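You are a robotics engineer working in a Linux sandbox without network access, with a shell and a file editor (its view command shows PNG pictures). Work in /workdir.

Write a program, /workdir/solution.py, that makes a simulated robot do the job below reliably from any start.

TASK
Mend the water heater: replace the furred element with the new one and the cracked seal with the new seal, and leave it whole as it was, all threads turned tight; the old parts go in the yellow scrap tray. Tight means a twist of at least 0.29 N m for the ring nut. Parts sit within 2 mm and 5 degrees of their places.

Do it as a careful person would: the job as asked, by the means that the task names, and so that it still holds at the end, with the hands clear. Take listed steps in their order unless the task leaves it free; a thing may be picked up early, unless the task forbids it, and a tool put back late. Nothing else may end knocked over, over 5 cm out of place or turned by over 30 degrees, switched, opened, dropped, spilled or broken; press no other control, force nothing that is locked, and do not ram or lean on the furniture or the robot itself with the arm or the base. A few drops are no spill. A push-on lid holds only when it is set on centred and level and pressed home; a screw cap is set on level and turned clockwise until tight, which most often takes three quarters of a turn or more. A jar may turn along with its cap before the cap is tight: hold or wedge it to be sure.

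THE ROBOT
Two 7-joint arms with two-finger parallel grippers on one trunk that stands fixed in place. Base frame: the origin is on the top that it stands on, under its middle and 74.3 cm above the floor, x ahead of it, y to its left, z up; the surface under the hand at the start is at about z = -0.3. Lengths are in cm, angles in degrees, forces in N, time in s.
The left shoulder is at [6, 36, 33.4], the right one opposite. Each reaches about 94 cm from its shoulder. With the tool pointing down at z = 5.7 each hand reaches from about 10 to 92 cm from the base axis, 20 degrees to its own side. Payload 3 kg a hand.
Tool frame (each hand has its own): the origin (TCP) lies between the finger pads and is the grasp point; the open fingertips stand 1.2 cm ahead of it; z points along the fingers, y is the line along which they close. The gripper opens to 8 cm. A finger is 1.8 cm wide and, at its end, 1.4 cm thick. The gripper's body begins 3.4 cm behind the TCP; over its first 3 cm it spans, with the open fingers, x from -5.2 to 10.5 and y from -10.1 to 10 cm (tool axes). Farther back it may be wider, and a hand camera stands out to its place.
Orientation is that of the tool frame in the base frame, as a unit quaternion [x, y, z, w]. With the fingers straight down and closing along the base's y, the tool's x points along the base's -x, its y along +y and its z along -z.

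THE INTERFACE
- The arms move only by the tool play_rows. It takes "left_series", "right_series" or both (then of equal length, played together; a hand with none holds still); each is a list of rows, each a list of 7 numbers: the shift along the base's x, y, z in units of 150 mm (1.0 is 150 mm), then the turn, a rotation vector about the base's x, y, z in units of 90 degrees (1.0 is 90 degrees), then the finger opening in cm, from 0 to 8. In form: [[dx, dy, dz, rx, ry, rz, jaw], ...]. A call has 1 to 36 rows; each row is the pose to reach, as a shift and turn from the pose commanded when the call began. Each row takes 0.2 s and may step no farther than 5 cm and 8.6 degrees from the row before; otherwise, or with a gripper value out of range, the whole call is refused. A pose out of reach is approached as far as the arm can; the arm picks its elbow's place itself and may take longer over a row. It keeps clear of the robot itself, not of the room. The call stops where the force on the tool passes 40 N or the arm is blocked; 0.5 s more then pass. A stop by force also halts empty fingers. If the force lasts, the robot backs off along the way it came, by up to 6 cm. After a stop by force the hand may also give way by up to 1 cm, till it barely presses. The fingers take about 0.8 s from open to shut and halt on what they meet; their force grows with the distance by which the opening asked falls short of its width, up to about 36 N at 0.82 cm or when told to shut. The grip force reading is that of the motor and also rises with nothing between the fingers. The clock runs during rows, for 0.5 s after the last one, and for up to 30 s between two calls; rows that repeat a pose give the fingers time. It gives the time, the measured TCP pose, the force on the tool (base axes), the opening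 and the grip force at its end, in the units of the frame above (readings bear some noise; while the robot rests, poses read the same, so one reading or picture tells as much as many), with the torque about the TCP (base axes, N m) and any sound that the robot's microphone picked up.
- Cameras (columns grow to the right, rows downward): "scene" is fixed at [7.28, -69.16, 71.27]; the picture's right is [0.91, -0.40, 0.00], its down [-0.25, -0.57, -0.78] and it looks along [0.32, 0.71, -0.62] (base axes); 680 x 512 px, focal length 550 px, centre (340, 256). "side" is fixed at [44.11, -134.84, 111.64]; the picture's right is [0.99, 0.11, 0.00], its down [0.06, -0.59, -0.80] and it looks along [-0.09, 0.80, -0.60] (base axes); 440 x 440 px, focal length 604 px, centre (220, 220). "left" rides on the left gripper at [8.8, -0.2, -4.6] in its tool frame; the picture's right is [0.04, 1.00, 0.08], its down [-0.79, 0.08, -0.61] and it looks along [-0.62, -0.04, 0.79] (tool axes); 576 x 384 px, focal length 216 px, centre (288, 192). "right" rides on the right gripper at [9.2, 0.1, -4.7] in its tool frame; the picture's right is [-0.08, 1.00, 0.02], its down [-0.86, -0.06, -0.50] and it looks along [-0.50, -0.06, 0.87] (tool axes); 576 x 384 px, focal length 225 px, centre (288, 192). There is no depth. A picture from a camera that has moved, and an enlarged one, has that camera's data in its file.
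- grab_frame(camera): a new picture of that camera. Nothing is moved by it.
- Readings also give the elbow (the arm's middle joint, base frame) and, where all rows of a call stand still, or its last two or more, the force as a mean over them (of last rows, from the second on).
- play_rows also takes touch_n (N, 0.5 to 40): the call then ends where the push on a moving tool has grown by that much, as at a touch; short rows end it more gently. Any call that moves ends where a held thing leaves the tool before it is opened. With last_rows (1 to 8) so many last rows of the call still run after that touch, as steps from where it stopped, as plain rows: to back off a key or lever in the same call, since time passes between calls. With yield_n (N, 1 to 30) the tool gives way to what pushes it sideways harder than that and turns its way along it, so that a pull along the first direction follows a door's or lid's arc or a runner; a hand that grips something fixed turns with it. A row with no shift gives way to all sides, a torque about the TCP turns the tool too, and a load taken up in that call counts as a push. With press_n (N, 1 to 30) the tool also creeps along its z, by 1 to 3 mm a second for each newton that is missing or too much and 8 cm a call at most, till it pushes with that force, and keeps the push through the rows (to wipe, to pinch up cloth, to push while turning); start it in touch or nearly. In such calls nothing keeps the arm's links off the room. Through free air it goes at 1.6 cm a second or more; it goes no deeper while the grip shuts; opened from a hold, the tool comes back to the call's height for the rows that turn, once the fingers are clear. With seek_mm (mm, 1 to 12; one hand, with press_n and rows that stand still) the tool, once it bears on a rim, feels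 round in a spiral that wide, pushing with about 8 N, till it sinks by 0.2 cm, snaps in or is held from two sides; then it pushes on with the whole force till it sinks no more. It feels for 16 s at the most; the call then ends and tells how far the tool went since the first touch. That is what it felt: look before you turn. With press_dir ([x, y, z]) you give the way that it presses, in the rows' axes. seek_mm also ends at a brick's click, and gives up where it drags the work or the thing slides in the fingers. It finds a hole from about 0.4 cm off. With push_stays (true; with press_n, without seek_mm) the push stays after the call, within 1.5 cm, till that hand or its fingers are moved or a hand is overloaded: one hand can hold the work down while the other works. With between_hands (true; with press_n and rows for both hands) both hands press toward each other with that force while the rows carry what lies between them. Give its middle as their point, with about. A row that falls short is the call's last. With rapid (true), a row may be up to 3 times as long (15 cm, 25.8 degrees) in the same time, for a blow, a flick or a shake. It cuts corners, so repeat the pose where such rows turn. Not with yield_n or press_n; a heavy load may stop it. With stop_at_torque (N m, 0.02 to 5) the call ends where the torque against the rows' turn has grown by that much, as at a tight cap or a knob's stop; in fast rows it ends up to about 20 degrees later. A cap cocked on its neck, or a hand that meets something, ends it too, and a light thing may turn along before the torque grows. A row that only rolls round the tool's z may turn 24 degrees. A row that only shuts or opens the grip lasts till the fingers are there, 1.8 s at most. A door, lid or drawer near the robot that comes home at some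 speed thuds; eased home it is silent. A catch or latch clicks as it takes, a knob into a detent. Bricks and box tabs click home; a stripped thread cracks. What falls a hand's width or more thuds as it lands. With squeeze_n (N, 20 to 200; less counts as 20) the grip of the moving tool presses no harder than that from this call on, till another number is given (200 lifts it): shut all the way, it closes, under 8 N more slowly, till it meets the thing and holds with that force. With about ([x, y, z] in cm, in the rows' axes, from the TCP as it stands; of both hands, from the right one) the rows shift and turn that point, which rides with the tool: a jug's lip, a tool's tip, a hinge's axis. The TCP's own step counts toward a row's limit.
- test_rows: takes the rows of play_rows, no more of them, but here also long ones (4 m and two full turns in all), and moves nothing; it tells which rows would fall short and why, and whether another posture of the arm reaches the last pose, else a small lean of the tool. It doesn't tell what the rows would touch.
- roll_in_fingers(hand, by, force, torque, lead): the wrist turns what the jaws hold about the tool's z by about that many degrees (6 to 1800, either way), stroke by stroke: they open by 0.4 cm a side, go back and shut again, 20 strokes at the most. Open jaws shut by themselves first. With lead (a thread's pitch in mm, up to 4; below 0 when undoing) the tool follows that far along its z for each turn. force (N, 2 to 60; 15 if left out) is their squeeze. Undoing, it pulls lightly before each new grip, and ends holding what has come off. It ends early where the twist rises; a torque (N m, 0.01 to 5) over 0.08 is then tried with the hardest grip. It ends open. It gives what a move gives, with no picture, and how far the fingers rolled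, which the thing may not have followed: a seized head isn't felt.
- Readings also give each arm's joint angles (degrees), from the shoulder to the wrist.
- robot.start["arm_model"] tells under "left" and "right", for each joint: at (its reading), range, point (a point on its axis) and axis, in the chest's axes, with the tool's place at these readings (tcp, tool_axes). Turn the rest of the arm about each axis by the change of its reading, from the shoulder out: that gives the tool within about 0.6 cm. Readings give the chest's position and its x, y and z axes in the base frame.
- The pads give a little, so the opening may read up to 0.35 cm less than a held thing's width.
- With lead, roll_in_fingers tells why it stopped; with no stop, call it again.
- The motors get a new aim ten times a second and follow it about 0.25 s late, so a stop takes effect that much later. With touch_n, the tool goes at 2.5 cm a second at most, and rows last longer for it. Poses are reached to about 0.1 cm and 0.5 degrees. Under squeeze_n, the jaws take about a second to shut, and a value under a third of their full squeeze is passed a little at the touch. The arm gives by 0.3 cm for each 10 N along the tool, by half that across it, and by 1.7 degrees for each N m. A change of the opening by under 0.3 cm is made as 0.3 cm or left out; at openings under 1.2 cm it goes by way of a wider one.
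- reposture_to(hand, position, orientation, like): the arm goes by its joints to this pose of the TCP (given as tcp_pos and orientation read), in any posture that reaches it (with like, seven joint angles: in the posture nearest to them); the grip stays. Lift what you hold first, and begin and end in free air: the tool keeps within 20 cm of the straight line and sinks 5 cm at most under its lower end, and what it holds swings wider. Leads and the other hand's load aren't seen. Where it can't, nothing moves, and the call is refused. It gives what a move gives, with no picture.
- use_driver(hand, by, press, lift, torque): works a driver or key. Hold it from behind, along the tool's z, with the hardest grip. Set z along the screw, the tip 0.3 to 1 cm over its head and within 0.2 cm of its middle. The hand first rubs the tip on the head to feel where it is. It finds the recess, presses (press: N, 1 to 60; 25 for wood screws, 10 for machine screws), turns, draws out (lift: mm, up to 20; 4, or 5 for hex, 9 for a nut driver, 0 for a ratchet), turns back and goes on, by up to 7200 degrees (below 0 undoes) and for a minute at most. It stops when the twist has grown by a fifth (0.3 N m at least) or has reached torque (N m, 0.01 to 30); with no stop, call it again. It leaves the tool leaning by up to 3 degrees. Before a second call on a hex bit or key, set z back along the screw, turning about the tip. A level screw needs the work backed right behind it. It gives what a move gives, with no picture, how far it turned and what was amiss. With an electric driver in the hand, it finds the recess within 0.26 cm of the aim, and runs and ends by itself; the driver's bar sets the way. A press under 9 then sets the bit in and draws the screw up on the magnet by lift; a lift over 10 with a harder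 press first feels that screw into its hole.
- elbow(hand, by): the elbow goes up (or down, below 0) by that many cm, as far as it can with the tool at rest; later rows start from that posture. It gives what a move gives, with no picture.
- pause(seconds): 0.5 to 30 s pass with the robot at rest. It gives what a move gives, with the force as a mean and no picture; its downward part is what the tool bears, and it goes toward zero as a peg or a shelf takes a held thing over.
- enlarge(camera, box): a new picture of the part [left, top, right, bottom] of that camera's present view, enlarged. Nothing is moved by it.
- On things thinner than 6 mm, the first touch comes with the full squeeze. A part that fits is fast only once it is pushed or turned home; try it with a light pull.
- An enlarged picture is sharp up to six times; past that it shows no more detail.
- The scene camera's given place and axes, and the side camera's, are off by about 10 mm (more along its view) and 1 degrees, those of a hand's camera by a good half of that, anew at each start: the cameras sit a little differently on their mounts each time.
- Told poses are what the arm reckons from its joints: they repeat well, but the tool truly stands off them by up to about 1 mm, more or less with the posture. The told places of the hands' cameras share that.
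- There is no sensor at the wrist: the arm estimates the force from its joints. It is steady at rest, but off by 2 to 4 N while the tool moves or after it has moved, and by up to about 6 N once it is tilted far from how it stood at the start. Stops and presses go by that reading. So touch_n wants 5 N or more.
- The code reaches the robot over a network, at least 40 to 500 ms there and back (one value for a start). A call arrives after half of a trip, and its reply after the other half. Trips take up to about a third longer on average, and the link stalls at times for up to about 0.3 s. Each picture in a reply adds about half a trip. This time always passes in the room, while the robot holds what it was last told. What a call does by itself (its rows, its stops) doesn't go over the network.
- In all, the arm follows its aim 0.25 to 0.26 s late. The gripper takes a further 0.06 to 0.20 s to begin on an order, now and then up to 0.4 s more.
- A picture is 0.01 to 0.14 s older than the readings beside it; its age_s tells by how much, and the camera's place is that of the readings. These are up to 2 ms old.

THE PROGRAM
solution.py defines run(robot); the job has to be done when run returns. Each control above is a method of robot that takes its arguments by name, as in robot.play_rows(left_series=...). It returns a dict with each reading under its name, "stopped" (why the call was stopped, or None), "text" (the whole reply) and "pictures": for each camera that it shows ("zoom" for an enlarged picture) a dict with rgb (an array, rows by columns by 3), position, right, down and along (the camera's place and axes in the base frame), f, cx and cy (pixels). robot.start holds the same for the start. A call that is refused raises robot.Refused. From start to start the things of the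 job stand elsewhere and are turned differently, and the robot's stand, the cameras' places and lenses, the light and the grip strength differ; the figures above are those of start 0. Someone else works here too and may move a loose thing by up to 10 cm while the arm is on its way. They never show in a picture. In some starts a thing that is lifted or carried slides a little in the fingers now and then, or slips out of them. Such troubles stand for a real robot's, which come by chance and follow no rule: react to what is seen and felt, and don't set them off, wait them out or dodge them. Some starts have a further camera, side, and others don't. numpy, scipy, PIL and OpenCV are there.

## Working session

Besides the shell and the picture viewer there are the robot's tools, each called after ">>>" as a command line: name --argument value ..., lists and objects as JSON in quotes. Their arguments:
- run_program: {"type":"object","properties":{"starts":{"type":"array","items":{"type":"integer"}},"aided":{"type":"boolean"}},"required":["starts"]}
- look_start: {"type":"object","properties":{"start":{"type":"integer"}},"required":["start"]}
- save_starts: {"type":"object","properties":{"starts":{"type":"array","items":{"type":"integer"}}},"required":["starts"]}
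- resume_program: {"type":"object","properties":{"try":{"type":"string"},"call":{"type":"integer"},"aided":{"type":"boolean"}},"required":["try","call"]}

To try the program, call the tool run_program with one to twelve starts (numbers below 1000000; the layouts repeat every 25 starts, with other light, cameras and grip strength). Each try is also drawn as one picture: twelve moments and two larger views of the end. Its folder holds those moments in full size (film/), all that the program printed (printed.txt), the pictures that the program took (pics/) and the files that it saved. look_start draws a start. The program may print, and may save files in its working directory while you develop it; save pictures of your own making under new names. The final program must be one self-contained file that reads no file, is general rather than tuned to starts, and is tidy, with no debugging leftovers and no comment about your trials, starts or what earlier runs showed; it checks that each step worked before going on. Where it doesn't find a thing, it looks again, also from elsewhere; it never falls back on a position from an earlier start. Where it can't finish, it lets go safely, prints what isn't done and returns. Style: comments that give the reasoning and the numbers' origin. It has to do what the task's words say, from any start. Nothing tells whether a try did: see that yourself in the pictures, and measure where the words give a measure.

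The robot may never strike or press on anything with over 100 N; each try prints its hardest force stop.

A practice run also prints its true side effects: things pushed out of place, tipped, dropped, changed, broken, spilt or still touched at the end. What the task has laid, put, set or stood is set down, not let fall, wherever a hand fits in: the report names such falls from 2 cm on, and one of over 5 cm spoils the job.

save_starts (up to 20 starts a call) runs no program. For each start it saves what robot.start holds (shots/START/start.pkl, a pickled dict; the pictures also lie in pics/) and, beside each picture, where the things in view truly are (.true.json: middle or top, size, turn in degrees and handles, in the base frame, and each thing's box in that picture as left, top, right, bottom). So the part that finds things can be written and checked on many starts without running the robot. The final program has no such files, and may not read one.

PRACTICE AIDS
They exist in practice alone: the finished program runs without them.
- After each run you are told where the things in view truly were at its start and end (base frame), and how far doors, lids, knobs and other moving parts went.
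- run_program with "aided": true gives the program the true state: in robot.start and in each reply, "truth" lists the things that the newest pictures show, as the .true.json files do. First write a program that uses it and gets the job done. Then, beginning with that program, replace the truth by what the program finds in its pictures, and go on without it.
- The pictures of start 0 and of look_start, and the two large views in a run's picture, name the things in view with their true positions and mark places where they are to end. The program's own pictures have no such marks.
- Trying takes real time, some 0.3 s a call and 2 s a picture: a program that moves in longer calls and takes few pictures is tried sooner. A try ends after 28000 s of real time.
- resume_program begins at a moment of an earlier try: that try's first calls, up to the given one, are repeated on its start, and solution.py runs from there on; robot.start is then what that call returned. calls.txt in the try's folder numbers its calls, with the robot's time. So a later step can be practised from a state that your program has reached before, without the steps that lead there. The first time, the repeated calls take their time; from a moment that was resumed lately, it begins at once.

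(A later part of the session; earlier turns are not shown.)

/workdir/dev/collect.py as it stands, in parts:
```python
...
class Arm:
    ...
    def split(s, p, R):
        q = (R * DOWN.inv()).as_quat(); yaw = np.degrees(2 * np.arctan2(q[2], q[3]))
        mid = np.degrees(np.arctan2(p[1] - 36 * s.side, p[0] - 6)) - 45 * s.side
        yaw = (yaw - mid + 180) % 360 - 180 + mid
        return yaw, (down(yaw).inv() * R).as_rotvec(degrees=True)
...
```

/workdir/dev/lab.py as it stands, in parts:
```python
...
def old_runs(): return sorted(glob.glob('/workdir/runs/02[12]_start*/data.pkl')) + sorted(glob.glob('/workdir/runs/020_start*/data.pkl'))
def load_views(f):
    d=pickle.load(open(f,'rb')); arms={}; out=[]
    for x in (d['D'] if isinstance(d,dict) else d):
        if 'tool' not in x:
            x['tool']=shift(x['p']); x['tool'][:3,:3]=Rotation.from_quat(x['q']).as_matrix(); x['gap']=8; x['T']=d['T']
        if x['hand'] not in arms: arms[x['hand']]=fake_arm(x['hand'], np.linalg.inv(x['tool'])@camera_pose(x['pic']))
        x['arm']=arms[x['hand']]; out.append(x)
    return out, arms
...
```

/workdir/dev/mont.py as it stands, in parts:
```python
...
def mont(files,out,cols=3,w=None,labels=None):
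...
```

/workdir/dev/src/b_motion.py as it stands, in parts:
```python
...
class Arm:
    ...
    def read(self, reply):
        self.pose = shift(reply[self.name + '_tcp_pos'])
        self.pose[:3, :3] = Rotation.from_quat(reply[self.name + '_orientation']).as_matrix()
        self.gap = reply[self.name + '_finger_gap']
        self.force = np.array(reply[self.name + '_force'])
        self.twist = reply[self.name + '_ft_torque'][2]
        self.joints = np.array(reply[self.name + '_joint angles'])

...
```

```bash
cd /workdir && cat dev/src/dev_head.py dev/src/stub_job.py dev/src/stub_known.py dev/stub.sh
```

```text
import pickle
DATA = []
def DBG(*a): print(*a)
def LOG(arm, rows, options, reply):
    odd = [l for l in reply['text'].split('\n') if 'reach' in l or 'sound' in l or 'heard' in l]
    if options or odd or reply['stopped']:
        print('     ', 't%.0f' % reply['time'], arm.name[0], reply[arm.name + '_tcp_pos'], 'F', reply[arm.name + '_force'], 'T', arm.twist, 'gap', arm.gap, reply[arm.name + '_finger_force'], np.round(arm.joints).astype(int), options, (reply['stopped'] or '').split('): ')[-1][:40], odd)

class Part:
    def __init__(s, name, kind, drums):
        s.name, s.kind, s.drums, s.pose = name, kind, drums, None
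NUT = [(2.97, 0, 3.17)]; ELEMENT = [(1.6, 0, 8.0), (2.35, 7.98, 8.45), (1.4, 8.45, 12)]; SEAL = [(2.42, 0, .92)]

class Job:
    def __init__(s, robot):
        s.robot = robot
        s.arms = [Arm(robot, 'right'), Arm(robot, 'left')]; s.arm = s.arms[0]
        s.T = {t['name']: t for t in robot.start['truth']}
        s.nut = Part('ring nut', 'nut', NUT); s.old_el = Part('furred element', 'el', ELEMENT); s.new_el = Part('new element', 'el', ELEMENT)
        s.old_seal = Part('cracked seal', 'seal', SEAL); s.new_seal = Part('new seal', 'seal', SEAL)
        s.parts = [s.nut, s.old_el, s.new_el, s.old_seal, s.new_seal]
        s.held = None
    def other(s, arm): return s.arms[1 - s.arms.index(arm)]
    def snap(s, tag, P=None, half=5, cam=None):
        a = s.arm
        if P is None: r = s.robot.grab_frame(camera=a.name); pic = r['pictures'][a.name]
        else:
            C = a.pose @ a.mount; b = s.robot.start['pictures'][a.name]; d = carry(np.linalg.inv(C), np.array(P)); u = b['cx'] + b['f'] * d[0] / d[2]; v = b['cy'] + b['f'] * d[1] / d[2]; h = min(190, b['f'] * half / d[2])
            u = np.clip(u, h, 576 - h); v = np.clip(v, h, 384 - h)
            r = s.robot.enlarge(camera=a.name, box=[int(u - h), int(v - h), int(u + h), int(v + h)]); pic = r['pictures']['zoom']
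        T = {t['name']: t for t in r['truth']}
        for n, t in T.items():
            if 'centre' in t and n in s.T and 'centre' in s.T[n] and not (s.held and s.held.name == n) and length(np.array(t['centre']) - s.T[n]['centre']) > .25: print('  MOVED', tag, n, s.T[n]['centre'], '->', t['centre'], t['tilt'], 'tcp', place_of(a.pose))
        s.T.update({n: t for n, t in T.items() if 'centre' in t or n not in s.T})
        DATA.append(dict(tag=tag, hand=a.name, pic=pic, tool=a.pose.copy(), gap=a.gap, T=dict(s.T), seen=list(T)))
        for p in s.parts:
            if p.name in T:
                t = T[p.name]; p.tilt = t['tilt']
                p.pose = shift(np.array(t['centre']) - Z * t['size'][2] / 2) @ turn(t['yaw'] * Z)
    def solids(s, arm, skip=()):
        T = s.T; out = {}
        def at(n): t = T[n]; c = t.get('centre', t.get('top')); return shift([c[0], c[1], s.table]) @ turn((t['yaw'] + 90) * Z)
        out['table'] = Solid([Z], [s.table])
        lf = T['leaflet']; w, d, h = np.array(lf['size']) / [2, 2, 1]
        n = unit(np.array([-h, 0, 2 * d]))
        out['leaflet'] = Solid([n, X, Y, -Y, Z], [n @ [-d, 0, 0.5], d, w, w, h]).at(at('leaflet'))
        out['wall'] = Solid([-X], [-max(66, lf['centre'][0] + d)])
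        out['stand'] = Solid.drum(2.8, 0, 9).at(at('element stand'), s.size); out['foot'] = Solid.drum(4.1, 0, .7).at(at('element stand'), s.size)
        sz = T['yellow scrap tray']['size']; a, b = sz[1] / 2, sz[0] / 2
        for k, (lo, hi) in enumerate((((-a, -b, 0), (-a + .8, b, 3)), ((a - .8, -b, 0), (a, b, 3)), ((-a, -b, 0), (a, -b + .8, 3)), ((-a, b - .8, 0), (a, b, 3)))): out['rim%d' % k] = Solid.box(lo, hi).at(at('yellow scrap tray'))
        s.tray = at('yellow scrap tray'), a, b
        out['plate'] = Solid.box((-7.2, -8, 0), (7.2, 8, 1.0)).at(s.heater, s.size)
        out['casing'] = Solid.box((3.6, -7, 0), (6.8, 7, 12.6)).at(s.heater, s.size)
        out['pipes'] = Solid.box((-1, -5.5, 0), (5, 5.5, 9.5)).at(s.heater, s.size)
        out['tank'] = Solid.drum(2.6, 0, 11.4).at(s.heater, s.size)
        for p in s.parts:
            if p is not s.held and p.pose is not None and p not in skip:
                for k, dr in enumerate(p.drums): out[p.name + str(k)] = Solid.drum(*dr).at(p.pose, s.size)
        out['mast'] = Solid.drum(6, -5, 100)
        for x in s.arms: out['base' + x.name] = Solid.drum(13 if x is arm else 8, -40, 12).at(shift(x.shoulder))
        return out
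    def clearance(s, arm, poses, opening, skip=(), load=False):
        body = np.concatenate([box_points(*b) for b in arm.body_boxes()]); fing = np.concatenate([box_points(*b, .8) for b in arm.finger_boxes(opening)])
        if load and s.held: fing = np.r_[fing, carry(s.in_hand, np.concatenate([spokes(8) * r + z * Z for r, a, b in s.held.drums for z in (a, b)]) * s.size)]
        S = s.solids(arm, skip); res = []
        for P in poses:
            b, f = carry(P, body), carry(P, fing)
            res.append((min(o.distance(b).min() for o in S.values()), min(o.distance(f).min() for n, o in S.items() if load or n not in ('table', 'tank'))))
        return np.array(res)
    def park(s, arm, target):
        off = np.array(target) - arm.shoulder; bearing = heading(off) if length(off[:2]) < 28 else 0
        goal = pointing_down(arm.shoulder + carry(turn(bearing * Z), np.array([34., 0, 35])), bearing)
        if length(place_of(goal) - place_of(arm.pose)) < 6: return
        if arm.pose[2, 3] < 40: arm.rise(42 - arm.pose[2, 3], 4)
        arm.move(goal, 4); arm.straighten()
    def route(s, arm, goal):
        hang = 12 if s.held and s.held.kind == 'el' else 3
        far = length((place_of(goal) - place_of(arm.pose))[:2]) > 4 or length(turn_between(arm.pose, goal)) > 10
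        if not far: return arm.path(arm.pose, goal, 2.5)
        for z in np.arange(s.table + 15 + hang, 50, 3):
            a = shift(max(0, z - arm.pose[2, 3]) * Z) @ arm.pose; b = shift(max(0, z - goal[2, 3]) * Z) @ goal
            mid = arm.path(a, b, 2.5 if s.held else 4)
            if s.clearance(arm, mid[::2], arm.jaw, load=True).min() > 2.5: break
        return arm.path(arm.pose, a, 2.5) + mid + arm.path(b, goal, 2.5)
    def go(s, cands, opening, skip, hover, arms=None):
        """cands: (pose, cost)."""
        poses = [c[0] for c in cands]; ranked = []
        for arm in arms or s.arms:
            j, pts, spare = arm.postures(poses)
            ok = np.nonzero((spare > 2) & (np.abs(j[:, 6] + 45) < 135))[0]
            cl = s.clearance(arm, [poses[i] for i in ok], opening, skip)
            for i, (b, f) in zip(ok, cl):
                if b < .5 or f < .1: continue
                cost = cands[i][1] + 3 * max(0, 3 - b) ** 2 + 10 * max(0, 1 - f) ** 2 + max(0, 20 - spare[i]) * .5 + (arm is not s.arm) * 2 + abs(j[i, 6] + 45) / 100
                ranked.append((cost, i, arm, b, f, spare[i]))
        ranked.sort(key=lambda r: r[0])
        for cost, i, arm, b, f, sp in ranked[:40]:
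            s.park(s.other(arm), place_of(poses[i]))
            top = shift(hover * Z) @ poses[i]
            route = s.route(arm, top)
            if arm.can_follow(route + arm.path(top, poses[i], 3)):
                DBG('  go', arm.name, np.round(place_of(poses[i]), 1), [np.round(v) for v in arm.yaw_and_swing(poses[i])], 'cost %.1f body %.1f fing %.1f spare %.0f' % (cost, b, f, sp))
                s.arm = arm; arm.follow(route); return i
        raise GiveUp('no way')
    def grip_of(s, part):
        k = s.size
        return {'nut': (6.07 * k - 3.05, 0, 8, 5.87 * k), 'el': (10.3 * k, 0, 6, 2.75 * k), 'seal': (1.7, 2.17 * k, 1.9, .43 * k)}[part.kind]
    def pick(s, part, skip=()):
        h, off, opening, width = s.grip_of(part)
        for attempt in range(4):
            if part.tilt > 10: raise GiveUp('lying ' + str(s.T[part.name]))
            rel = [(pointing_down(h * Z, y, t) @ shift(sg * off * Y), abs(t) / 4) for y in range(0, 360, 15) for t in (0, 12, -12, 24, -24) for sg in ((1, -1) if part is s.new_seal else (1,))]
            p0 = place_of(part.pose)
            i = s.go([(shift(p0) @ g, c) for g, c in rel], opening, (part,) + tuple(skip), 9); a = s.arm; g = rel[i][0]
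            a.set_jaw(8); s.snap('hover ' + part.name, p0 + (h - 2) * Z, 7)
            if length(place_of(part.pose) - p0) > 1: continue
            a.move(shift(place_of(part.pose) + (3.5 if part.kind != 'seal' else 2) * Z) @ g, 2); s.snap('close ' + part.name, p0 + (h - 2) * Z, 6)
            if length(place_of(part.pose) - p0) > 1: continue
            a.set_jaw(opening)
            if a.move(shift(place_of(part.pose)) @ g, .5, touch_n=8): print('  touched going down')
            s.snap('at ' + part.name, p0 + (h - 2) * Z, 6)
            if length(place_of(part.pose) - p0) > 1: a.rise(5); continue
            a.set_jaw(0); print('  gap', a.gap, 'want', width)
            s.snap('grip ' + part.name, p0 + (h - 2) * Z, 6)
            if abs(a.gap - width) < .3: s.held = part; s.in_hand = np.linalg.inv(a.pose) @ part.pose; return
            a.set_jaw(opening); a.rise(5); s.snap('miss')
        raise GiveUp('pick')
    def check(s, tag):
        a = s.arm; old = s.in_hand
        s.snap(tag + ' ' + s.held.name, carry(a.pose @ old, np.array([0, 0, s.held.drums[-1][2] * .5])), 7 if s.held.kind == 'el' else 5)
        s.in_hand = np.linalg.inv(a.pose) @ s.held.pose
        d = place_of(s.in_hand) - place_of(old)
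        if length(d) > .15 or s.held.tilt > 1: print('  SLID', tag, s.held.name, np.round(d, 2), 'tilt', s.held.tilt, 'gap', a.gap, np.round(turn_between(old, s.in_hand)))
        if length(d) > 3: raise Setback('gone')
    def put(s, targets, skip=(), depth=0, release=True):
        part = s.held; a = s.arm; opening = s.grip_of(part)[2]
        inv = np.linalg.inv(s.in_hand)
        i = s.go([(t @ inv, c) for t, c in targets], opening, skip, depth + 3, [a]); t = targets[i][0]
        s.check('over')
        a.move(shift((depth + .6) * Z) @ t @ np.linalg.inv(s.in_hand), 1); s.check('near')
        goal = t @ np.linalg.inv(s.in_hand)
        a.move(shift((depth + .5) * Z) @ goal, 1)
        for k in range(3):
            a.move(shift(-.6 * Z) @ goal, .3 if depth > 1 else .12, touch_n=TOUCH_N)
            print('  down to', round(a.pose[2, 3] - goal[2, 3], 2))
            if a.pose[2, 3] - goal[2, 3] < .25: break
        s.check('down')
        if not release: return
        a.set_jaw(opening if part.kind != 'seal' else 1.5); s.held = None
        a.rise(4, 1); a.set_jaw(8); s.snap('after ' + part.name, place_of(t) + Z * part.drums[-1][2] * .6, 6)
        print('  put', part.name, np.round(place_of(part.pose) - place_of(t), 2), part.tilt)
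    def spots(s, part):
        out = []; S = s.solids(s.arm)
        for x in np.arange(20, 56, 3):
            for y in np.arange(-40, 40, 3):
                p = np.array([x, y, s.table + .5])
                d = min(o.distance(p[None])[0] - (5 if n.startswith('new') else 0) for n, o in S.items() if n != 'table')
                if 36 < length(p[:2] - s.arm.shoulder[:2]) < 65: out.append((max(0, 9 - d) * 2 + length(p - place_of(s.heater)) * .1, x, y))
        return [(shift([x, y, s.table]) @ turn(w * Z), c) for c, x, y in sorted(out)[:6] for w in range(0, 360, 30)]
    def tray_spots(s, part):
        s.solids(s.arm); P, a, b = s.tray
        seals = [P @ shift([x * (a - 4), y * (b - 4), .4]) @ turn(w * Z) for x in (-1, -.5, 0, .5, 1) for y in (-1, -.5, 0, .5, 1) for w in range(0, 360, 20)]
        if part.kind != 'el': return [(t, 0) for t in seals]
        tools = [t @ pointing_down(1.7 * Z) @ shift(2.2 * Y) for t in seals]
        c0 = s.clearance(s.arm, tools, 1.9); c0 = np.minimum(c0[:, 0], c0[:, 1] * 3)
        body = np.concatenate([box_points(*b) for b in s.arm.body_boxes()[:3]])
        good = [(c, carry(t, body)[:, :2]) for c, t in zip(c0, tools) if c > 1]
        out = []
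        for x in (-1, -.6, 0, .6, 1):
            for y in (-1, -.6, 0, .6, 1):
                e = P @ shift([x * (a - 4), y * (b - 4), .4])
                c = max(min(c, length(q - e[:2, 3]).min() - 2.5) for c, q in good)
                out.append((5 * max(0, 2.4 - c) ** 2 + np.hypot(x, y), c, e))
        out.sort(key=lambda o: o[0]); print('  lookahead', [np.round(o[:2], 1) for o in out[:3]])
        return [(e @ turn(w * Z), k) for k, c, e in out[:6] for w in range(0, 360, 20)]
    def transfer(s, part, targets, skip=(), lift=3, **kw):
        for k in range(4):
            try:
                print('==', part.name)
                if not s.held: s.pick(part, skip); s.arm.rise(lift, 1); s.check('lifted')
                return s.put(targets(part), skip, **kw)
            except Setback as e:
                print('  SETBACK', e, place_of(s.arm.pose)); s.robot.pause(seconds=2); s.snap('setback'); print('   ', s.T[part.name])
                if 'left the tool' not in str(e) and 'gone' not in str(e): raise
                s.held = None; s.arm.set_jaw(8); s.arm.rise(10); s.snap('setback'); lift = 3; print('   ', s.T[part.name])
        raise GiveUp('tries')
    def strokes(s, sign, z, limit):
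        a = s.arm; c = place_of(s.heater); mid = heading(c - a.shoulder) + a.easy_yaw
        for k in range(limit):
            a.set_jaw(8); a.move(pointing_down([c[0], c[1], z], mid - sign * 110)); a.set_jaw(0)
            if sign > 0:
                a.roll(220, 12, .3); z = a.pose[2, 3]
                if not a.rise(.8, .1, touch_n=8): return
                a.move(shift((z - a.pose[2, 3]) * Z) @ a.pose)
            else:
                if a.roll(-220, 7, .3, stop_at_torque=.3): return
                z = a.pose[2, 3]
    def run(s):
        a = s.arm; s.park(s.arms[1], [40, 0, 0]); a.rise(8)
        pitch = np.degrees(np.arctan2(-a.mount[0, 2], a.mount[2, 2]))
        for cam in ([26, 12, 55], [26, -16, 55], [54, -6, 52]):
            P = pointing_down([0, 0, 0], 180 if cam[0] > 40 else 0, pitch - (20 if cam[0] > 40 else 10))
            a.move(shift(cam - place_of(P @ a.mount)) @ P, 4); s.snap('survey')
        key = np.array(s.T['ring nut']['centre'][:2] + s.T['new seal']['centre'][:2])
        for n, t in min(KNOWN, key=lambda k: length(key - k[0]))[1].items(): s.T.setdefault(n, t)
        t = s.T['ring nut']; s.table = s.T['new seal']['foot_top_z'][0]; s.size = (s.T['furred element']['foot_top_z'][1] - s.table) / 16.35
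        s.heater = shift(t['centre'][:2] + [s.table]) @ turn((t['yaw'] + 90) * Z)
        home = {p: p.pose.copy() for p in (s.nut, s.old_el)}; home[s.old_seal] = s.old_seal.pose = s.heater @ shift(11.45 * s.size * Z); s.old_seal.tilt = 0
        stack = (s.nut, s.old_el, s.old_seal)
        zn = home[s.nut][2, 3] + s.grip_of(s.nut)[0]; c = place_of(s.heater)
        a.follow(s.route(a, pointing_down([c[0], c[1], zn + 12], heading(c - a.shoulder) + a.easy_yaw - 110)))
        s.strokes(1, zn, 9); s.snap('grip ring nut', c + 12 * Z); s.held = s.nut; s.in_hand = np.linalg.inv(a.pose) @ s.nut.pose
        try: a.rise(7, .8); s.check('lifted')
        except Setback as e: print('  SETBACK', e); s.snap('setback'); print(s.T['ring nut']); raise
        s.transfer(s.nut, s.spots)
        s.transfer(s.old_el, s.tray_spots, (s.old_seal,), lift=10)
        s.transfer(s.old_seal, s.tray_spots)
        s.transfer(s.new_seal, lambda p: [(home[s.old_seal] @ turn(w * Z), 0) for w in range(0, 360, 20)], depth=.4)
        s.transfer(s.new_el, lambda p: [(home[s.old_el] @ turn(w * Z), 0) for w in (0, 180)], (s.new_seal,), depth=8 * s.size)
        s.transfer(s.nut, lambda p: [(shift(1.07 * s.size * Z) @ home[s.nut] @ turn(w * Z), 0) for w in range(0, 360, 20)], (s.new_seal, s.new_el), depth=5 * s.size, release=False)
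        s.held = None; a = s.arm
        s.strokes(-1, a.pose[2, 3], 9); a.set_jaw(8); a.rise(6); s.snap('end', c + 13 * Z); a.rise(10)
        for p, q in ((s.nut, s.nut), (s.new_el, s.old_el), (s.new_seal, s.old_seal)): print('END', p.name, np.round(place_of(p.pose) - place_of(home[q]), 2), np.round(turn_between(home[q], p.pose)[2]))
def run(robot):
    import sys
    out = sys.stdout; sys.stdout = open('log.txt', 'w')
    try: Job(robot).run()
    except (GiveUp, Setback) as e: print('GAVE UP', e); print('GAVE UP', e, file=out)
    finally: pickle.dump(DATA, open('data.pkl', 'wb')); sys.stdout.close(); sys.stdout = out
KNOWN = [([36.1, 6.6, 13.5, -6.8], {'element stand': {'centre': [39.5, -20.6, 4.7], 'size': [8.7, 8.7, 9.5], 'yaw': -76.0}, 'leaflet': {'centre': [57.2, 28.9, 13.2], 'size': [42.1, 19.3, 26.6], 'yaw': -96.0}}), ([33.7, 8.7, 26.9, -3.0], {'element stand': {'centre': [35.1, -18.3, 4.0], 'size': [8.3, 8.3, 9.1], 'yaw': -52.0}, 'leaflet': {'centre': [55.5, 34.5, 12.3], 'size': [40.9, 18.8, 25.8], 'yaw': -89.0}}), ([32.3, -10.9, 21.0, -6.0], {'element stand': {'centre': [35.0, -27.1, 3.5], 'size': [7.8, 7.8, 8.6], 'yaw': -41.0}, 'leaflet': {'centre': [59.4, 20.7, 12.6], 'size': [42.2, 19.3, 26.6], 'yaw': -91.0}}), ([33.2, 2.8, 20.8, 4.9], {'element stand': {'centre': [34.6, -12.2, 4.4], 'size': [8.6, 8.6, 9.5], 'yaw': -111.0}, 'leaflet': {'centre': [63.7, 34.0, 14.1], 'size': [45.5, 20.8, 28.7], 'yaw': -95.0}}), ([36.1, -3.3, 28.6, -18.8], {'element stand': {'centre': [49.3, -22.9, 4.4], 'size': [8.6, 8.6, 9.5], 'yaw': -99.0}, 'leaflet': {'centre': [65.4, 22.4, 13.7], 'size': [44.6, 20.5, 28.2], 'yaw': -100.0}}), ([35.1, -3.1, 21.3, -8.4], {'element stand': {'centre': [49.2, -13.2, 3.8], 'size': [8.0, 8.0, 8.8], 'yaw': -128.0}, 'leaflet': {'centre': [56.7, 19.1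, 12.6], 'size': [41.9, 19.2, 26.5], 'yaw': -91.0}}), ([29.3, -3.9, 24.4, -16.9], {'element stand': {'centre': [37.1, -27.1, 3.8], 'size': [8.4, 8.4, 9.3], 'yaw': -45.0}, 'leaflet': {'centre': [51.7, 21.5, 11.5], 'size': [38.9, 17.9, 24.6], 'yaw': -90.0}}), ([32.2, 0.2, 29.1, -18.0], {'element stand': {'centre': [49.4, -16.6, 4.5], 'size': [8.1, 8.1, 8.9], 'yaw': -75.0}, 'leaflet': {'centre': [52.0, 35.8, 12.8], 'size': [40.5, 18.6, 25.6], 'yaw': -91.0}}), ([32.5, 6.6, 28.4, -7.9], {'element stand': {'centre': [39.3, -14.4, 4.1], 'size': [8.5, 8.5, 9.3], 'yaw': -140.0}, 'leaflet': {'centre': [52.2, 44.5, 12.8], 'size': [42.4, 19.5, 26.8], 'yaw': -86.0}}), ([36.6, -5.4, 26.2, -10.4], {'element stand': {'centre': [49.8, -12.4, 3.4], 'size': [7.8, 7.8, 8.6], 'yaw': -137.0}, 'leaflet': {'centre': [61.7, 23.6, 12.0], 'size': [40.8, 18.7, 25.8], 'yaw': -84.0}}), ([33.6, -1.5, 32.3, -26.8], {'element stand': {'centre': [48.4, -12.1, 4.0], 'size': [7.8, 7.8, 8.6], 'yaw': -144.0}, 'leaflet': {'centre': [57.4, 18.6, 13.9], 'size': [44.9, 20.6, 28.3], 'yaw': -91.0}}), ([33.4, -4.8, 19.1, -13.6], {'element stand': {'centre': [39.1, -21.1, 4.4], 'size': [8.4, 8.4, 9.3], 'yaw': -3.0}, 'leaflet': {'centre': [52.2, 19.8, 14.0], 'size': [45.3, 20.8, 28.6], 'yaw': -81.0}}), ([35.0, -6.9, 31.1, -23.4], {'element stand': {'centre': [42.1, -31.9, 4.5], 'size': [8.4, 8.4, 9.2], 'yaw': -75.0}, 'leaflet': {'centre': [60.7, 22.6, 14.2], 'size': [45.3, 20.8, 28.6], 'yaw': -97.0}}), ([36.1, 0.6, 23.2, 8.3], {'element stand': {'centre': [39.8, -17.1, 3.6], 'size': [8.1, 8.1, 8.9], 'yaw': -120.0}, 'leaflet': {'centre': [58.7, 29.0, 11.5], 'size': [39.0, 17.9, 24.6], 'yaw': -91.0}}), ([35.9, 0.0, 27.9, -8.5], {'element stand': {'centre': [34.7, -22.2, 4.0], 'size': [8.2, 8.2, 9.1], 'yaw': -54.0}, 'leaflet':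 {'centre': [63.3, 22.2, 12.5], 'size': [41.2, 18.9, 26.1], 'yaw': -99.0}}), ([30.3, -1.7, 19.9, -12.7], {'element stand': {'centre': [39.3, -20.8, 4.1], 'size': [8.4, 8.4, 9.2], 'yaw': -102.0}, 'leaflet': {'centre': [56.3, 31.3, 12.5], 'size': [41.2, 18.9, 26.1], 'yaw': -99.0}}), ([36.1, 7.1, 17.6, -18.4], {'element stand': {'centre': [45.2, -8.5, 4.0], 'size': [8.4, 8.4, 9.2], 'yaw': -126.0}, 'leaflet': {'centre': [60.4, 35.0, 13.3], 'size': [44.0, 20.2, 27.8], 'yaw': -84.0}}), ([26.8, -9.5, 16.1, -20.5], {'element stand': {'centre': [27.1, -30.6, 4.2], 'size': [8.6, 8.6, 9.5], 'yaw': -18.0}, 'leaflet': {'centre': [50.9, 24.4, 12.9], 'size': [42.5, 19.5, 26.8], 'yaw': -94.0}}), ([32.4, 0.1, 25.2, -1.9], {'element stand': {'centre': [45.5, -7.7, 4.1], 'size': [7.7, 7.7, 8.5], 'yaw': -82.0}, 'leaflet': {'centre': [58.5, 28.8, 13.8], 'size': [44.0, 20.2, 27.8], 'yaw': -88.0}}), ([32.6, 4.9, 16.7, 4.2], {'element stand': {'centre': [41.2, -14.7, 4.6], 'size': [8.4, 8.4, 9.3], 'yaw': -117.0}, 'leaflet': {'centre': [57.5, 22.8, 13.6], 'size': [43.2, 19.8, 27.3], 'yaw': -99.0}}), ([34.5, -1.8, 51.4, -7.0], {'element stand': {'centre': [33.5, -18.8, 3.8], 'size': [8.6, 8.6, 9.5], 'yaw': -139.0}, 'leaflet': {'centre': [55.5, 26.6, 13.3], 'size': [45.1, 20.7, 28.5], 'yaw': -76.0}}), ([34.6, 6.5, 28.5, 12.6], {'element stand': {'centre': [35.6, -17.0, 3.4], 'size': [7.6, 7.6, 8.3], 'yaw': -161.0}, 'leaflet': {'centre': [59.8, 28.1, 13.4], 'size': [44.9, 20.6, 28.3], 'yaw': -94.0}}), ([35.2, 9.2, 29.6, -3.4], {'element stand': {'centre': [44.0, -9.3, 3.7], 'size': [8.5, 8.5, 9.4], 'yaw': -47.0}, 'leaflet': {'centre': [57.6, 35.8, 12.5], 'size': [42.8, 19.6, 27.0], 'yaw': -82.0}}), ([32.4, 0.1, 25.2, -1.9], {'element stand': {'centre': [45.5, -7.7, 4.1], 'size': [7.7, 7.7, 8.5], 'yaw':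 -82.0}, 'leaflet': {'centre': [58.5, 28.8, 13.8], 'size': [44.0, 20.2, 27.8], 'yaw': -88.0}}), ([34.1, 2.6, 21.3, -27.7], {'element stand': {'centre': [44.1, -21.7, 4.2], 'size': [8.2, 8.2, 9.0], 'yaw': -4.0}, 'leaflet': {'centre': [57.1, 29.4, 13.2], 'size': [42.7, 19.6, 27.0], 'yaw': -84.0}}), ([31.3, -7.5, 54.7, -8.6], {'element stand': {'centre': [31.3, -25.8, 4.4], 'size': [8.6, 8.6, 9.5], 'yaw': -83.0}, 'leaflet': {'centre': [49.8, 29.8, 12.9], 'size': [41.9, 19.2, 26.5], 'yaw': -93.0}})]
cd /workdir; cat dev/src/a_geom.py dev/src/dev_head.py dev/src/b_motion.py dev/src/stub_known.py dev/src/stub_job.py > solution.py; python3 -c "import solution"
```

```bash
cd /workdir && cat dev/lab.py dev/cal.py dev/mont.py dev/data.py; cat /tmp/t3.py; ls /tmp/*.py; ls runs | tr '\n' ' '
```

```text
import sys, pickle, glob, time, json, os
sys.path.insert(0,'/workdir/dev')
from mont import mont
for f in ('a_geom','dev_head','b_motion','c_vision'): exec(open(f'/workdir/dev/src/{f}.py').read())
if os.path.exists('/workdir/dev/src/d_things.py'): exec(open('/workdir/dev/src/d_things.py').read())
np.set_printoptions(precision=2, suppress=True, linewidth=200)
def fake_arm(name, mount):
    a=Arm.__new__(Arm); a.name=name; a.mount=mount; a.camera_error=np.eye(4); a.gap=8; return a
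def old_runs(): return sorted(glob.glob('/workdir/runs/02[12]_start*/data.pkl')) + sorted(glob.glob('/workdir/runs/020_start*/data.pkl'))
def load_views(f):
    d=pickle.load(open(f,'rb')); arms={}; out=[]
    for x in (d['D'] if isinstance(d,dict) else d):
        if 'tool' not in x:
            x['tool']=shift(x['p']); x['tool'][:3,:3]=Rotation.from_quat(x['q']).as_matrix(); x['gap']=8; x['T']=d['T']
        if x['hand'] not in arms: arms[x['hand']]=fake_arm(x['hand'], np.linalg.inv(x['tool'])@camera_pose(x['pic']))
        x['arm']=arms[x['hand']]; out.append(x)
    return out, arms
def view_of(x):
    x['arm'].gap=x['gap']; v=View(x['arm'],x['pic']); v.rgb=x['pic']['rgb']; return v
def true_heater(T):
    table=T['new seal']['foot_top_z'][0]
    if 'element stand' in T and 'foot_top_z' in T['element stand']: table=T['element stand']['foot_top_z'][0]
    elif 'leaflet' in T and 'foot_top_z' in T['leaflet']: table=T['leaflet']['foot_top_z'][0]
    s=(T['furred element']['foot_top_z'][1]-table)/16.35; t=T['ring nut']
    return shift(t['centre'][:2]+[table])@turn((T['furred element']['yaw']+90)*Z), s
def grown(s): return np.diag(np.r_[np.ones(3)*s,1])
def draw(v, items, zoom=1, mask=False):
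    im=cv2.resize(v.rgb[:,:,::-1],None,fx=zoom,fy=zoom,interpolation=cv2.INTER_CUBIC)
    if mask: cv2.drawContours(im,[c*zoom for c in cv2.findContours(v.free,cv2.RETR_LIST,cv2.CHAIN_APPROX_SIMPLE)[0]],-1,(255,0,255),1)
    for k,(shape,pose) in enumerate(items):
        own,pts,n,tol=v.trace(shape,np.linalg.inv(v.pose)@pose)
        for p in v.pixels(pts): cv2.circle(im,tuple(np.int32(np.clip(((p+.5)*zoom-.5)*16,-9e4,9e4))),18,[(0,255,0),(255,128,0),(0,0,255),(255,0,255),(255,255,0),(0,255,255)][k%6],-1,cv2.LINE_AA,4)
    return im
def edge_stats(acc, shape, v, M, reach=.15):
    own,pts,n,tol=v.trace(shape,M); _,tan,_=shape.outline(place_of(np.linalg.inv(M)))
    ok=v.at(v.free,v.pixels(pts))>0
    if ok.sum()<3: return
    own,pts,n,tan=own[ok],pts[ok],n[ok],tan[ok]; g=pts[:,2]/v.focal
    off,st=v.nearest_edges(v.pixels(pts),n,np.maximum(reach/g,3))
    for o,t,nn,gg,of,ss,p in zip(own,tan,n,g,off,st,v.pixels(pts)):
        c=np.zeros(3)
        if o[2]>11.1 and abs(abs(o[1])-.62)<.25 and abs(o[0])<.25: c[1]=PINS[1].offset[1]*np.sign(o[1])
        r=length((o-c)[:2])
        if r>4.3:
            ax=int(np.argmax(np.abs(t))); oth=[k for k in range(3) if k!=ax]
            key=('line','xyz'[ax])+tuple(round(float(abs(o[k]) if k==1 else o[k]),2) for k in oth); ds=[np.eye(3)[k]*(np.sign(o[k]) if k==1 else 1) for k in oth]
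        elif abs(t[2])>.5: key=('side',round(float(r),2)); ds=[unit((o-c)*(1,1,0)),Z*0]
        else: key=('rim',round(float(r),2),round(float(o[2]),2)); ds=[unit((o-c)*(1,1,0)),Z]
        d=[(v.pixels(carry(M,o+.01*e))-p)@nn*gg/.01 for e in ds]
        acc.setdefault(key,[]).append((*d,of*gg,ss))
def report(acc):
    for key in sorted(acc):
        A=np.array(acc[key]); x=np.zeros(2)
        if len(A)<30: continue
        for sc in (.1,.05,.03,.03,.03):
            r=A[:,2]-A[:,:2]@x; w=A[:,3]/(1+(r/sc)**2); x=np.linalg.solve(A[:,:2].T*w@A[:,:2]+np.eye(2)*w.sum()*.003,A[:,:2].T*w@A[:,2])
        print('  ',key,len(A),'d',np.round(x,3).tolist(),'mad %.3f'%np.median(np.abs(r)),'str %.2f'%np.median(A[:,3]))
exec(open('/workdir/dev/lab.py').read())
CAL={}; acc={}; N=[]
for f in old_runs():
    D,arms=load_views(f); P,s=true_heater(D[0]['T']); k=int(f.split('start')[1].split('/')[0])
    V=[view_of(x) for x in D if x['tag'] in('heater','nut')]
    def cams(n):
        W=shift(n[12:15])@P@turn(n[15]*Z)@grown(s+n[16]); E={'right':shift(n[:3])@turn(n[3:6]),'left':shift(n[6:9])@turn(n[9:12])}
        return [np.linalg.inv(v.told@E[v.arm.name])@W for v in V]
    n,q=fit(WHOLE_HEATER,V,cams,([.5]*3+[.7]*3)*2+[.3]*3+[1,.02],[1,1,.8,.8,.6,.5,.4,.3,.2,.15,.1,.1])
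    CAL[k]=dict(right=shift(n[:3])@turn(n[3:6]),left=shift(n[6:9])@turn(n[9:12]),P=shift(n[12:15])@P@turn(n[15]*Z),s=s+n[16]); N.append(np.r_[n,q,n[14]+n[16]*13])
    for v,M in zip(V,cams(n)): edge_stats(acc,WHOLE_HEATER,v,M)
N=np.array(N); np.set_printoptions(precision=3); print(N.mean(0),N.std(0),np.abs(N).max(0),N[:,17].round(2),sep='\n'); report(acc)
pickle.dump(CAL,open('/workdir/dev/cal.pkl','wb'))
import sys,cv2,numpy as np
def mont(files,out,cols=3,w=None,labels=None):
    ims=[cv2.imread(f) if isinstance(f,str) else f for f in files]
    if w: ims=[cv2.resize(i,(w,int(i.shape[0]*w/i.shape[1])),interpolation=cv2.INTER_AREA if w<i.shape[1] else cv2.INTER_CUBIC) for i in ims]
    H=max(i.shape[0] for i in ims);W=max(i.shape[1] for i in ims)
    rows=(len(ims)+cols-1)//cols
    M=np.zeros((rows*H,cols*W,3),np.uint8)
    for k,i in enumerate(ims):
        i=i.copy()
        lab=labels[k] if labels else (files[k][-34:] if isinstance(files[k],str) else str(k))
        cv2.putText(i,lab,(3,14),0,0.45,(0,255,255),1)
        M[k//cols*H:k//cols*H+i.shape[0],k%cols*W:k%cols*W+i.shape[1]]=i
    cv2.imwrite(out,M)
if __name__=='__main__':
    mont(sys.argv[4:],sys.argv[1],int(sys.argv[2]),int(sys.argv[3]) or None)
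import pickle, glob, numpy as np
def runs():
    fs = sorted(glob.glob('/workdir/runs/02[12]_start*/data.pkl')) + sorted(glob.glob('/workdir/runs/020_start*/data.pkl'))
    return fs
def load(f):
    return pickle.load(open(f,'rb'))
exec(open('/workdir/dev/lab.py').read())
CAL=pickle.load(open('/workdir/dev/cal.pkl','rb'))
def search(shape,poses,views,step,taken=(),tile=10,xs=(10,70),ys=(-50,50)):
    t=time.time()
    f=sweep(shape,[shift((x,y,0))@p for x in np.arange(xs[0]+tile/2,xs[1],tile) for y in np.arange(ys[0]+tile/2,ys[1],tile) for p in poses],views,tile/2,step,taken)
    return f,time.time()-t
def verdict(name,ft,truth,pt=np.zeros(3),tol=2):
    f,t=ft; d=[length(carry(p,pt)[:2]-np.array(truth[:2])) for s,p in f]
    good=max([s for (s,p),e in zip(f,d) if e<tol],default=0); bad=max([s for (s,p),e in zip(f,d) if e>2*tol],default=0)
    print(f'{name} {good:.2f}/{bad:.2f} e{d[0]:.1f}'+('!!' if d[0]>tol else '  '),end=' '); TT[name]=t
TT={}
EL=Shape([COIL,FLANGE,HEAD],spacing=.5); SE=Shape([SEAL_BODY],spacing=.5); CORE=Shape(WHOLE_HEATER.lathes,spacing=.6)
for f in old_runs():
    D,arms=load_views(f); k=int(f.split('start')[1].split('/')[0]); C=CAL[k]; s=C['s']; T=D[0]['T']; tb=shift(C['P'][2,3]*Z)
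    V=[view_of(x) for x in D if x['tag']=='survey']; print('%3d'%k,end=' ')
    f1,t=search(CORE,[shift(-.3*Z)],V[:2],1,tile=20)
    t0=time.time(); f2=sweep(WHOLE_HEATER,[p@turn(y*Z) for _,p in f1[:4] for y in range(0,360,10)],V[:2],3,1)
    verdict('core',(f1,t),T['ring nut']['centre']); verdict('H',(f2,time.time()-t0),T['ring nut']['centre'])
    for a in arms.values(): a.camera_error=C[a.name]
    V=[view_of(x) for x in D if x['tag']=='survey']
    taken=[Solid.drum(4,-1,20).at(C['P'])]
    verdict('lf',search(LEAFLET,[tb@turn(y*Z)@grown(g) for y in range(-24,25,4) for g in(.93,1,1.07)],V,1.5,tile=60,xs=(15,75),ys=(-60,60)),T['leaflet']['centre'],9.8*X,2.5)
    verdict('tr',search(TRAY,[tb@turn(y*Z) for y in range(0,180,8)],V,1,tile=50,xs=(10,60)),T['yellow scrap tray']['centre'])
    verdict('st',search(STAND,[tb@grown(s)],V,.5,taken),T['element stand']['centre'],tol=1)
    verdict('se',search(SE,[tb@grown(s)],V,.4,taken),T['new seal']['centre'],tol=1)
    verdict('el',search(EL,[tb@grown(s)],V,.4,taken),T['new element']['centre'],tol=1)
    if T['new element']['tilt']>5 or k==101: verdict('ly',search(EL,[tb@grown(s)@turn(y*Z)@shift(2.05*Z)@turn(85*Y)@shift(-6*Z) for y in range(0,360,15)],V,.8,taken,tile=20),T['new element']['centre'],6*Z,tol=1.5)
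    w=[max((match(WALL_FOOT,shift((x,-25,0))@tb@turn(y*Z),V,np.zeros((1,3)),1).mean(),x,y) for x in range(55,95) for y in range(-14,15,2))][0]
    print('wall %.2f %d %d'%w)
print(TT)
/tmp/a.py
/tmp/t1.py
/tmp/t2.py
/tmp/t3.py
003_start0 004_start0 005_start0 006_start0 007_start0 008_start0 009_start0 010_start0 011_start0 012_start0 013_start0 014_start0 015_start0 016_start0 017_start0 018_start0 019_start0 020_start0 020_start9 021_start101 021_start102 021_start103 021_start104 021_start105 021_start106 021_start107 021_start108 021_start110 021_start111 021_start112 021_start113 022_start114 022_start115 022_start116 022_start117 022_start118 022_start119 022_start120 022_start121 022_start122 022_start123 022_start124 022_start20 023_start0 024_start104 025_start104 026_start104 027_start101 027_start102 027_start103 027_start104 027_start105 027_start106 027_start107 027_start108 027_start110 027_start111 027_start112 027_start113 
```

View /workdir/start0/pics/000_scene.png

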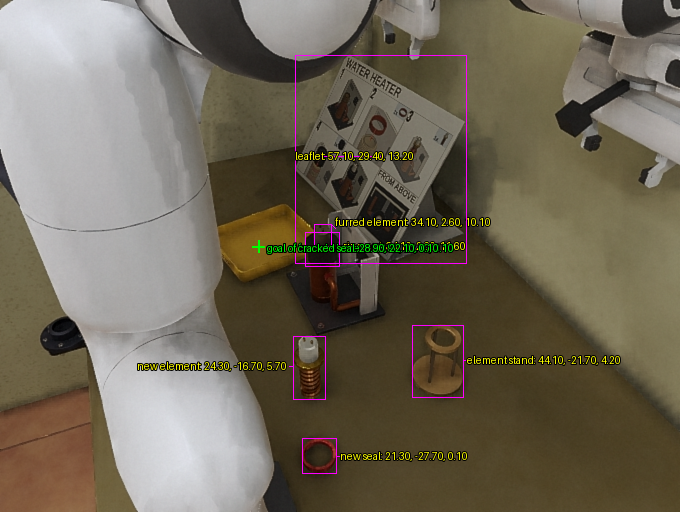

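```bash
cd /workdir && cat > /tmp/v1.py <<'E'
exec(open('/workdir/dev/lab.py').read())
ims=[];lab=[]
for f in old_runs()[:26:3]:
    D,arms=load_views(f); k=int(f.split('start')[1].split('/')[0])
    for x in D:
        if x['tag']=='survey': ims.append(x['pic']['rgb'][:,:,::-1]); lab.append(str(k))
mont(ims[:15],'/tmp/m.png',3,None,lab)
E
rm -f /tmp/m.png; python3 /tmp/v1.py
```

```text
(no output)
```

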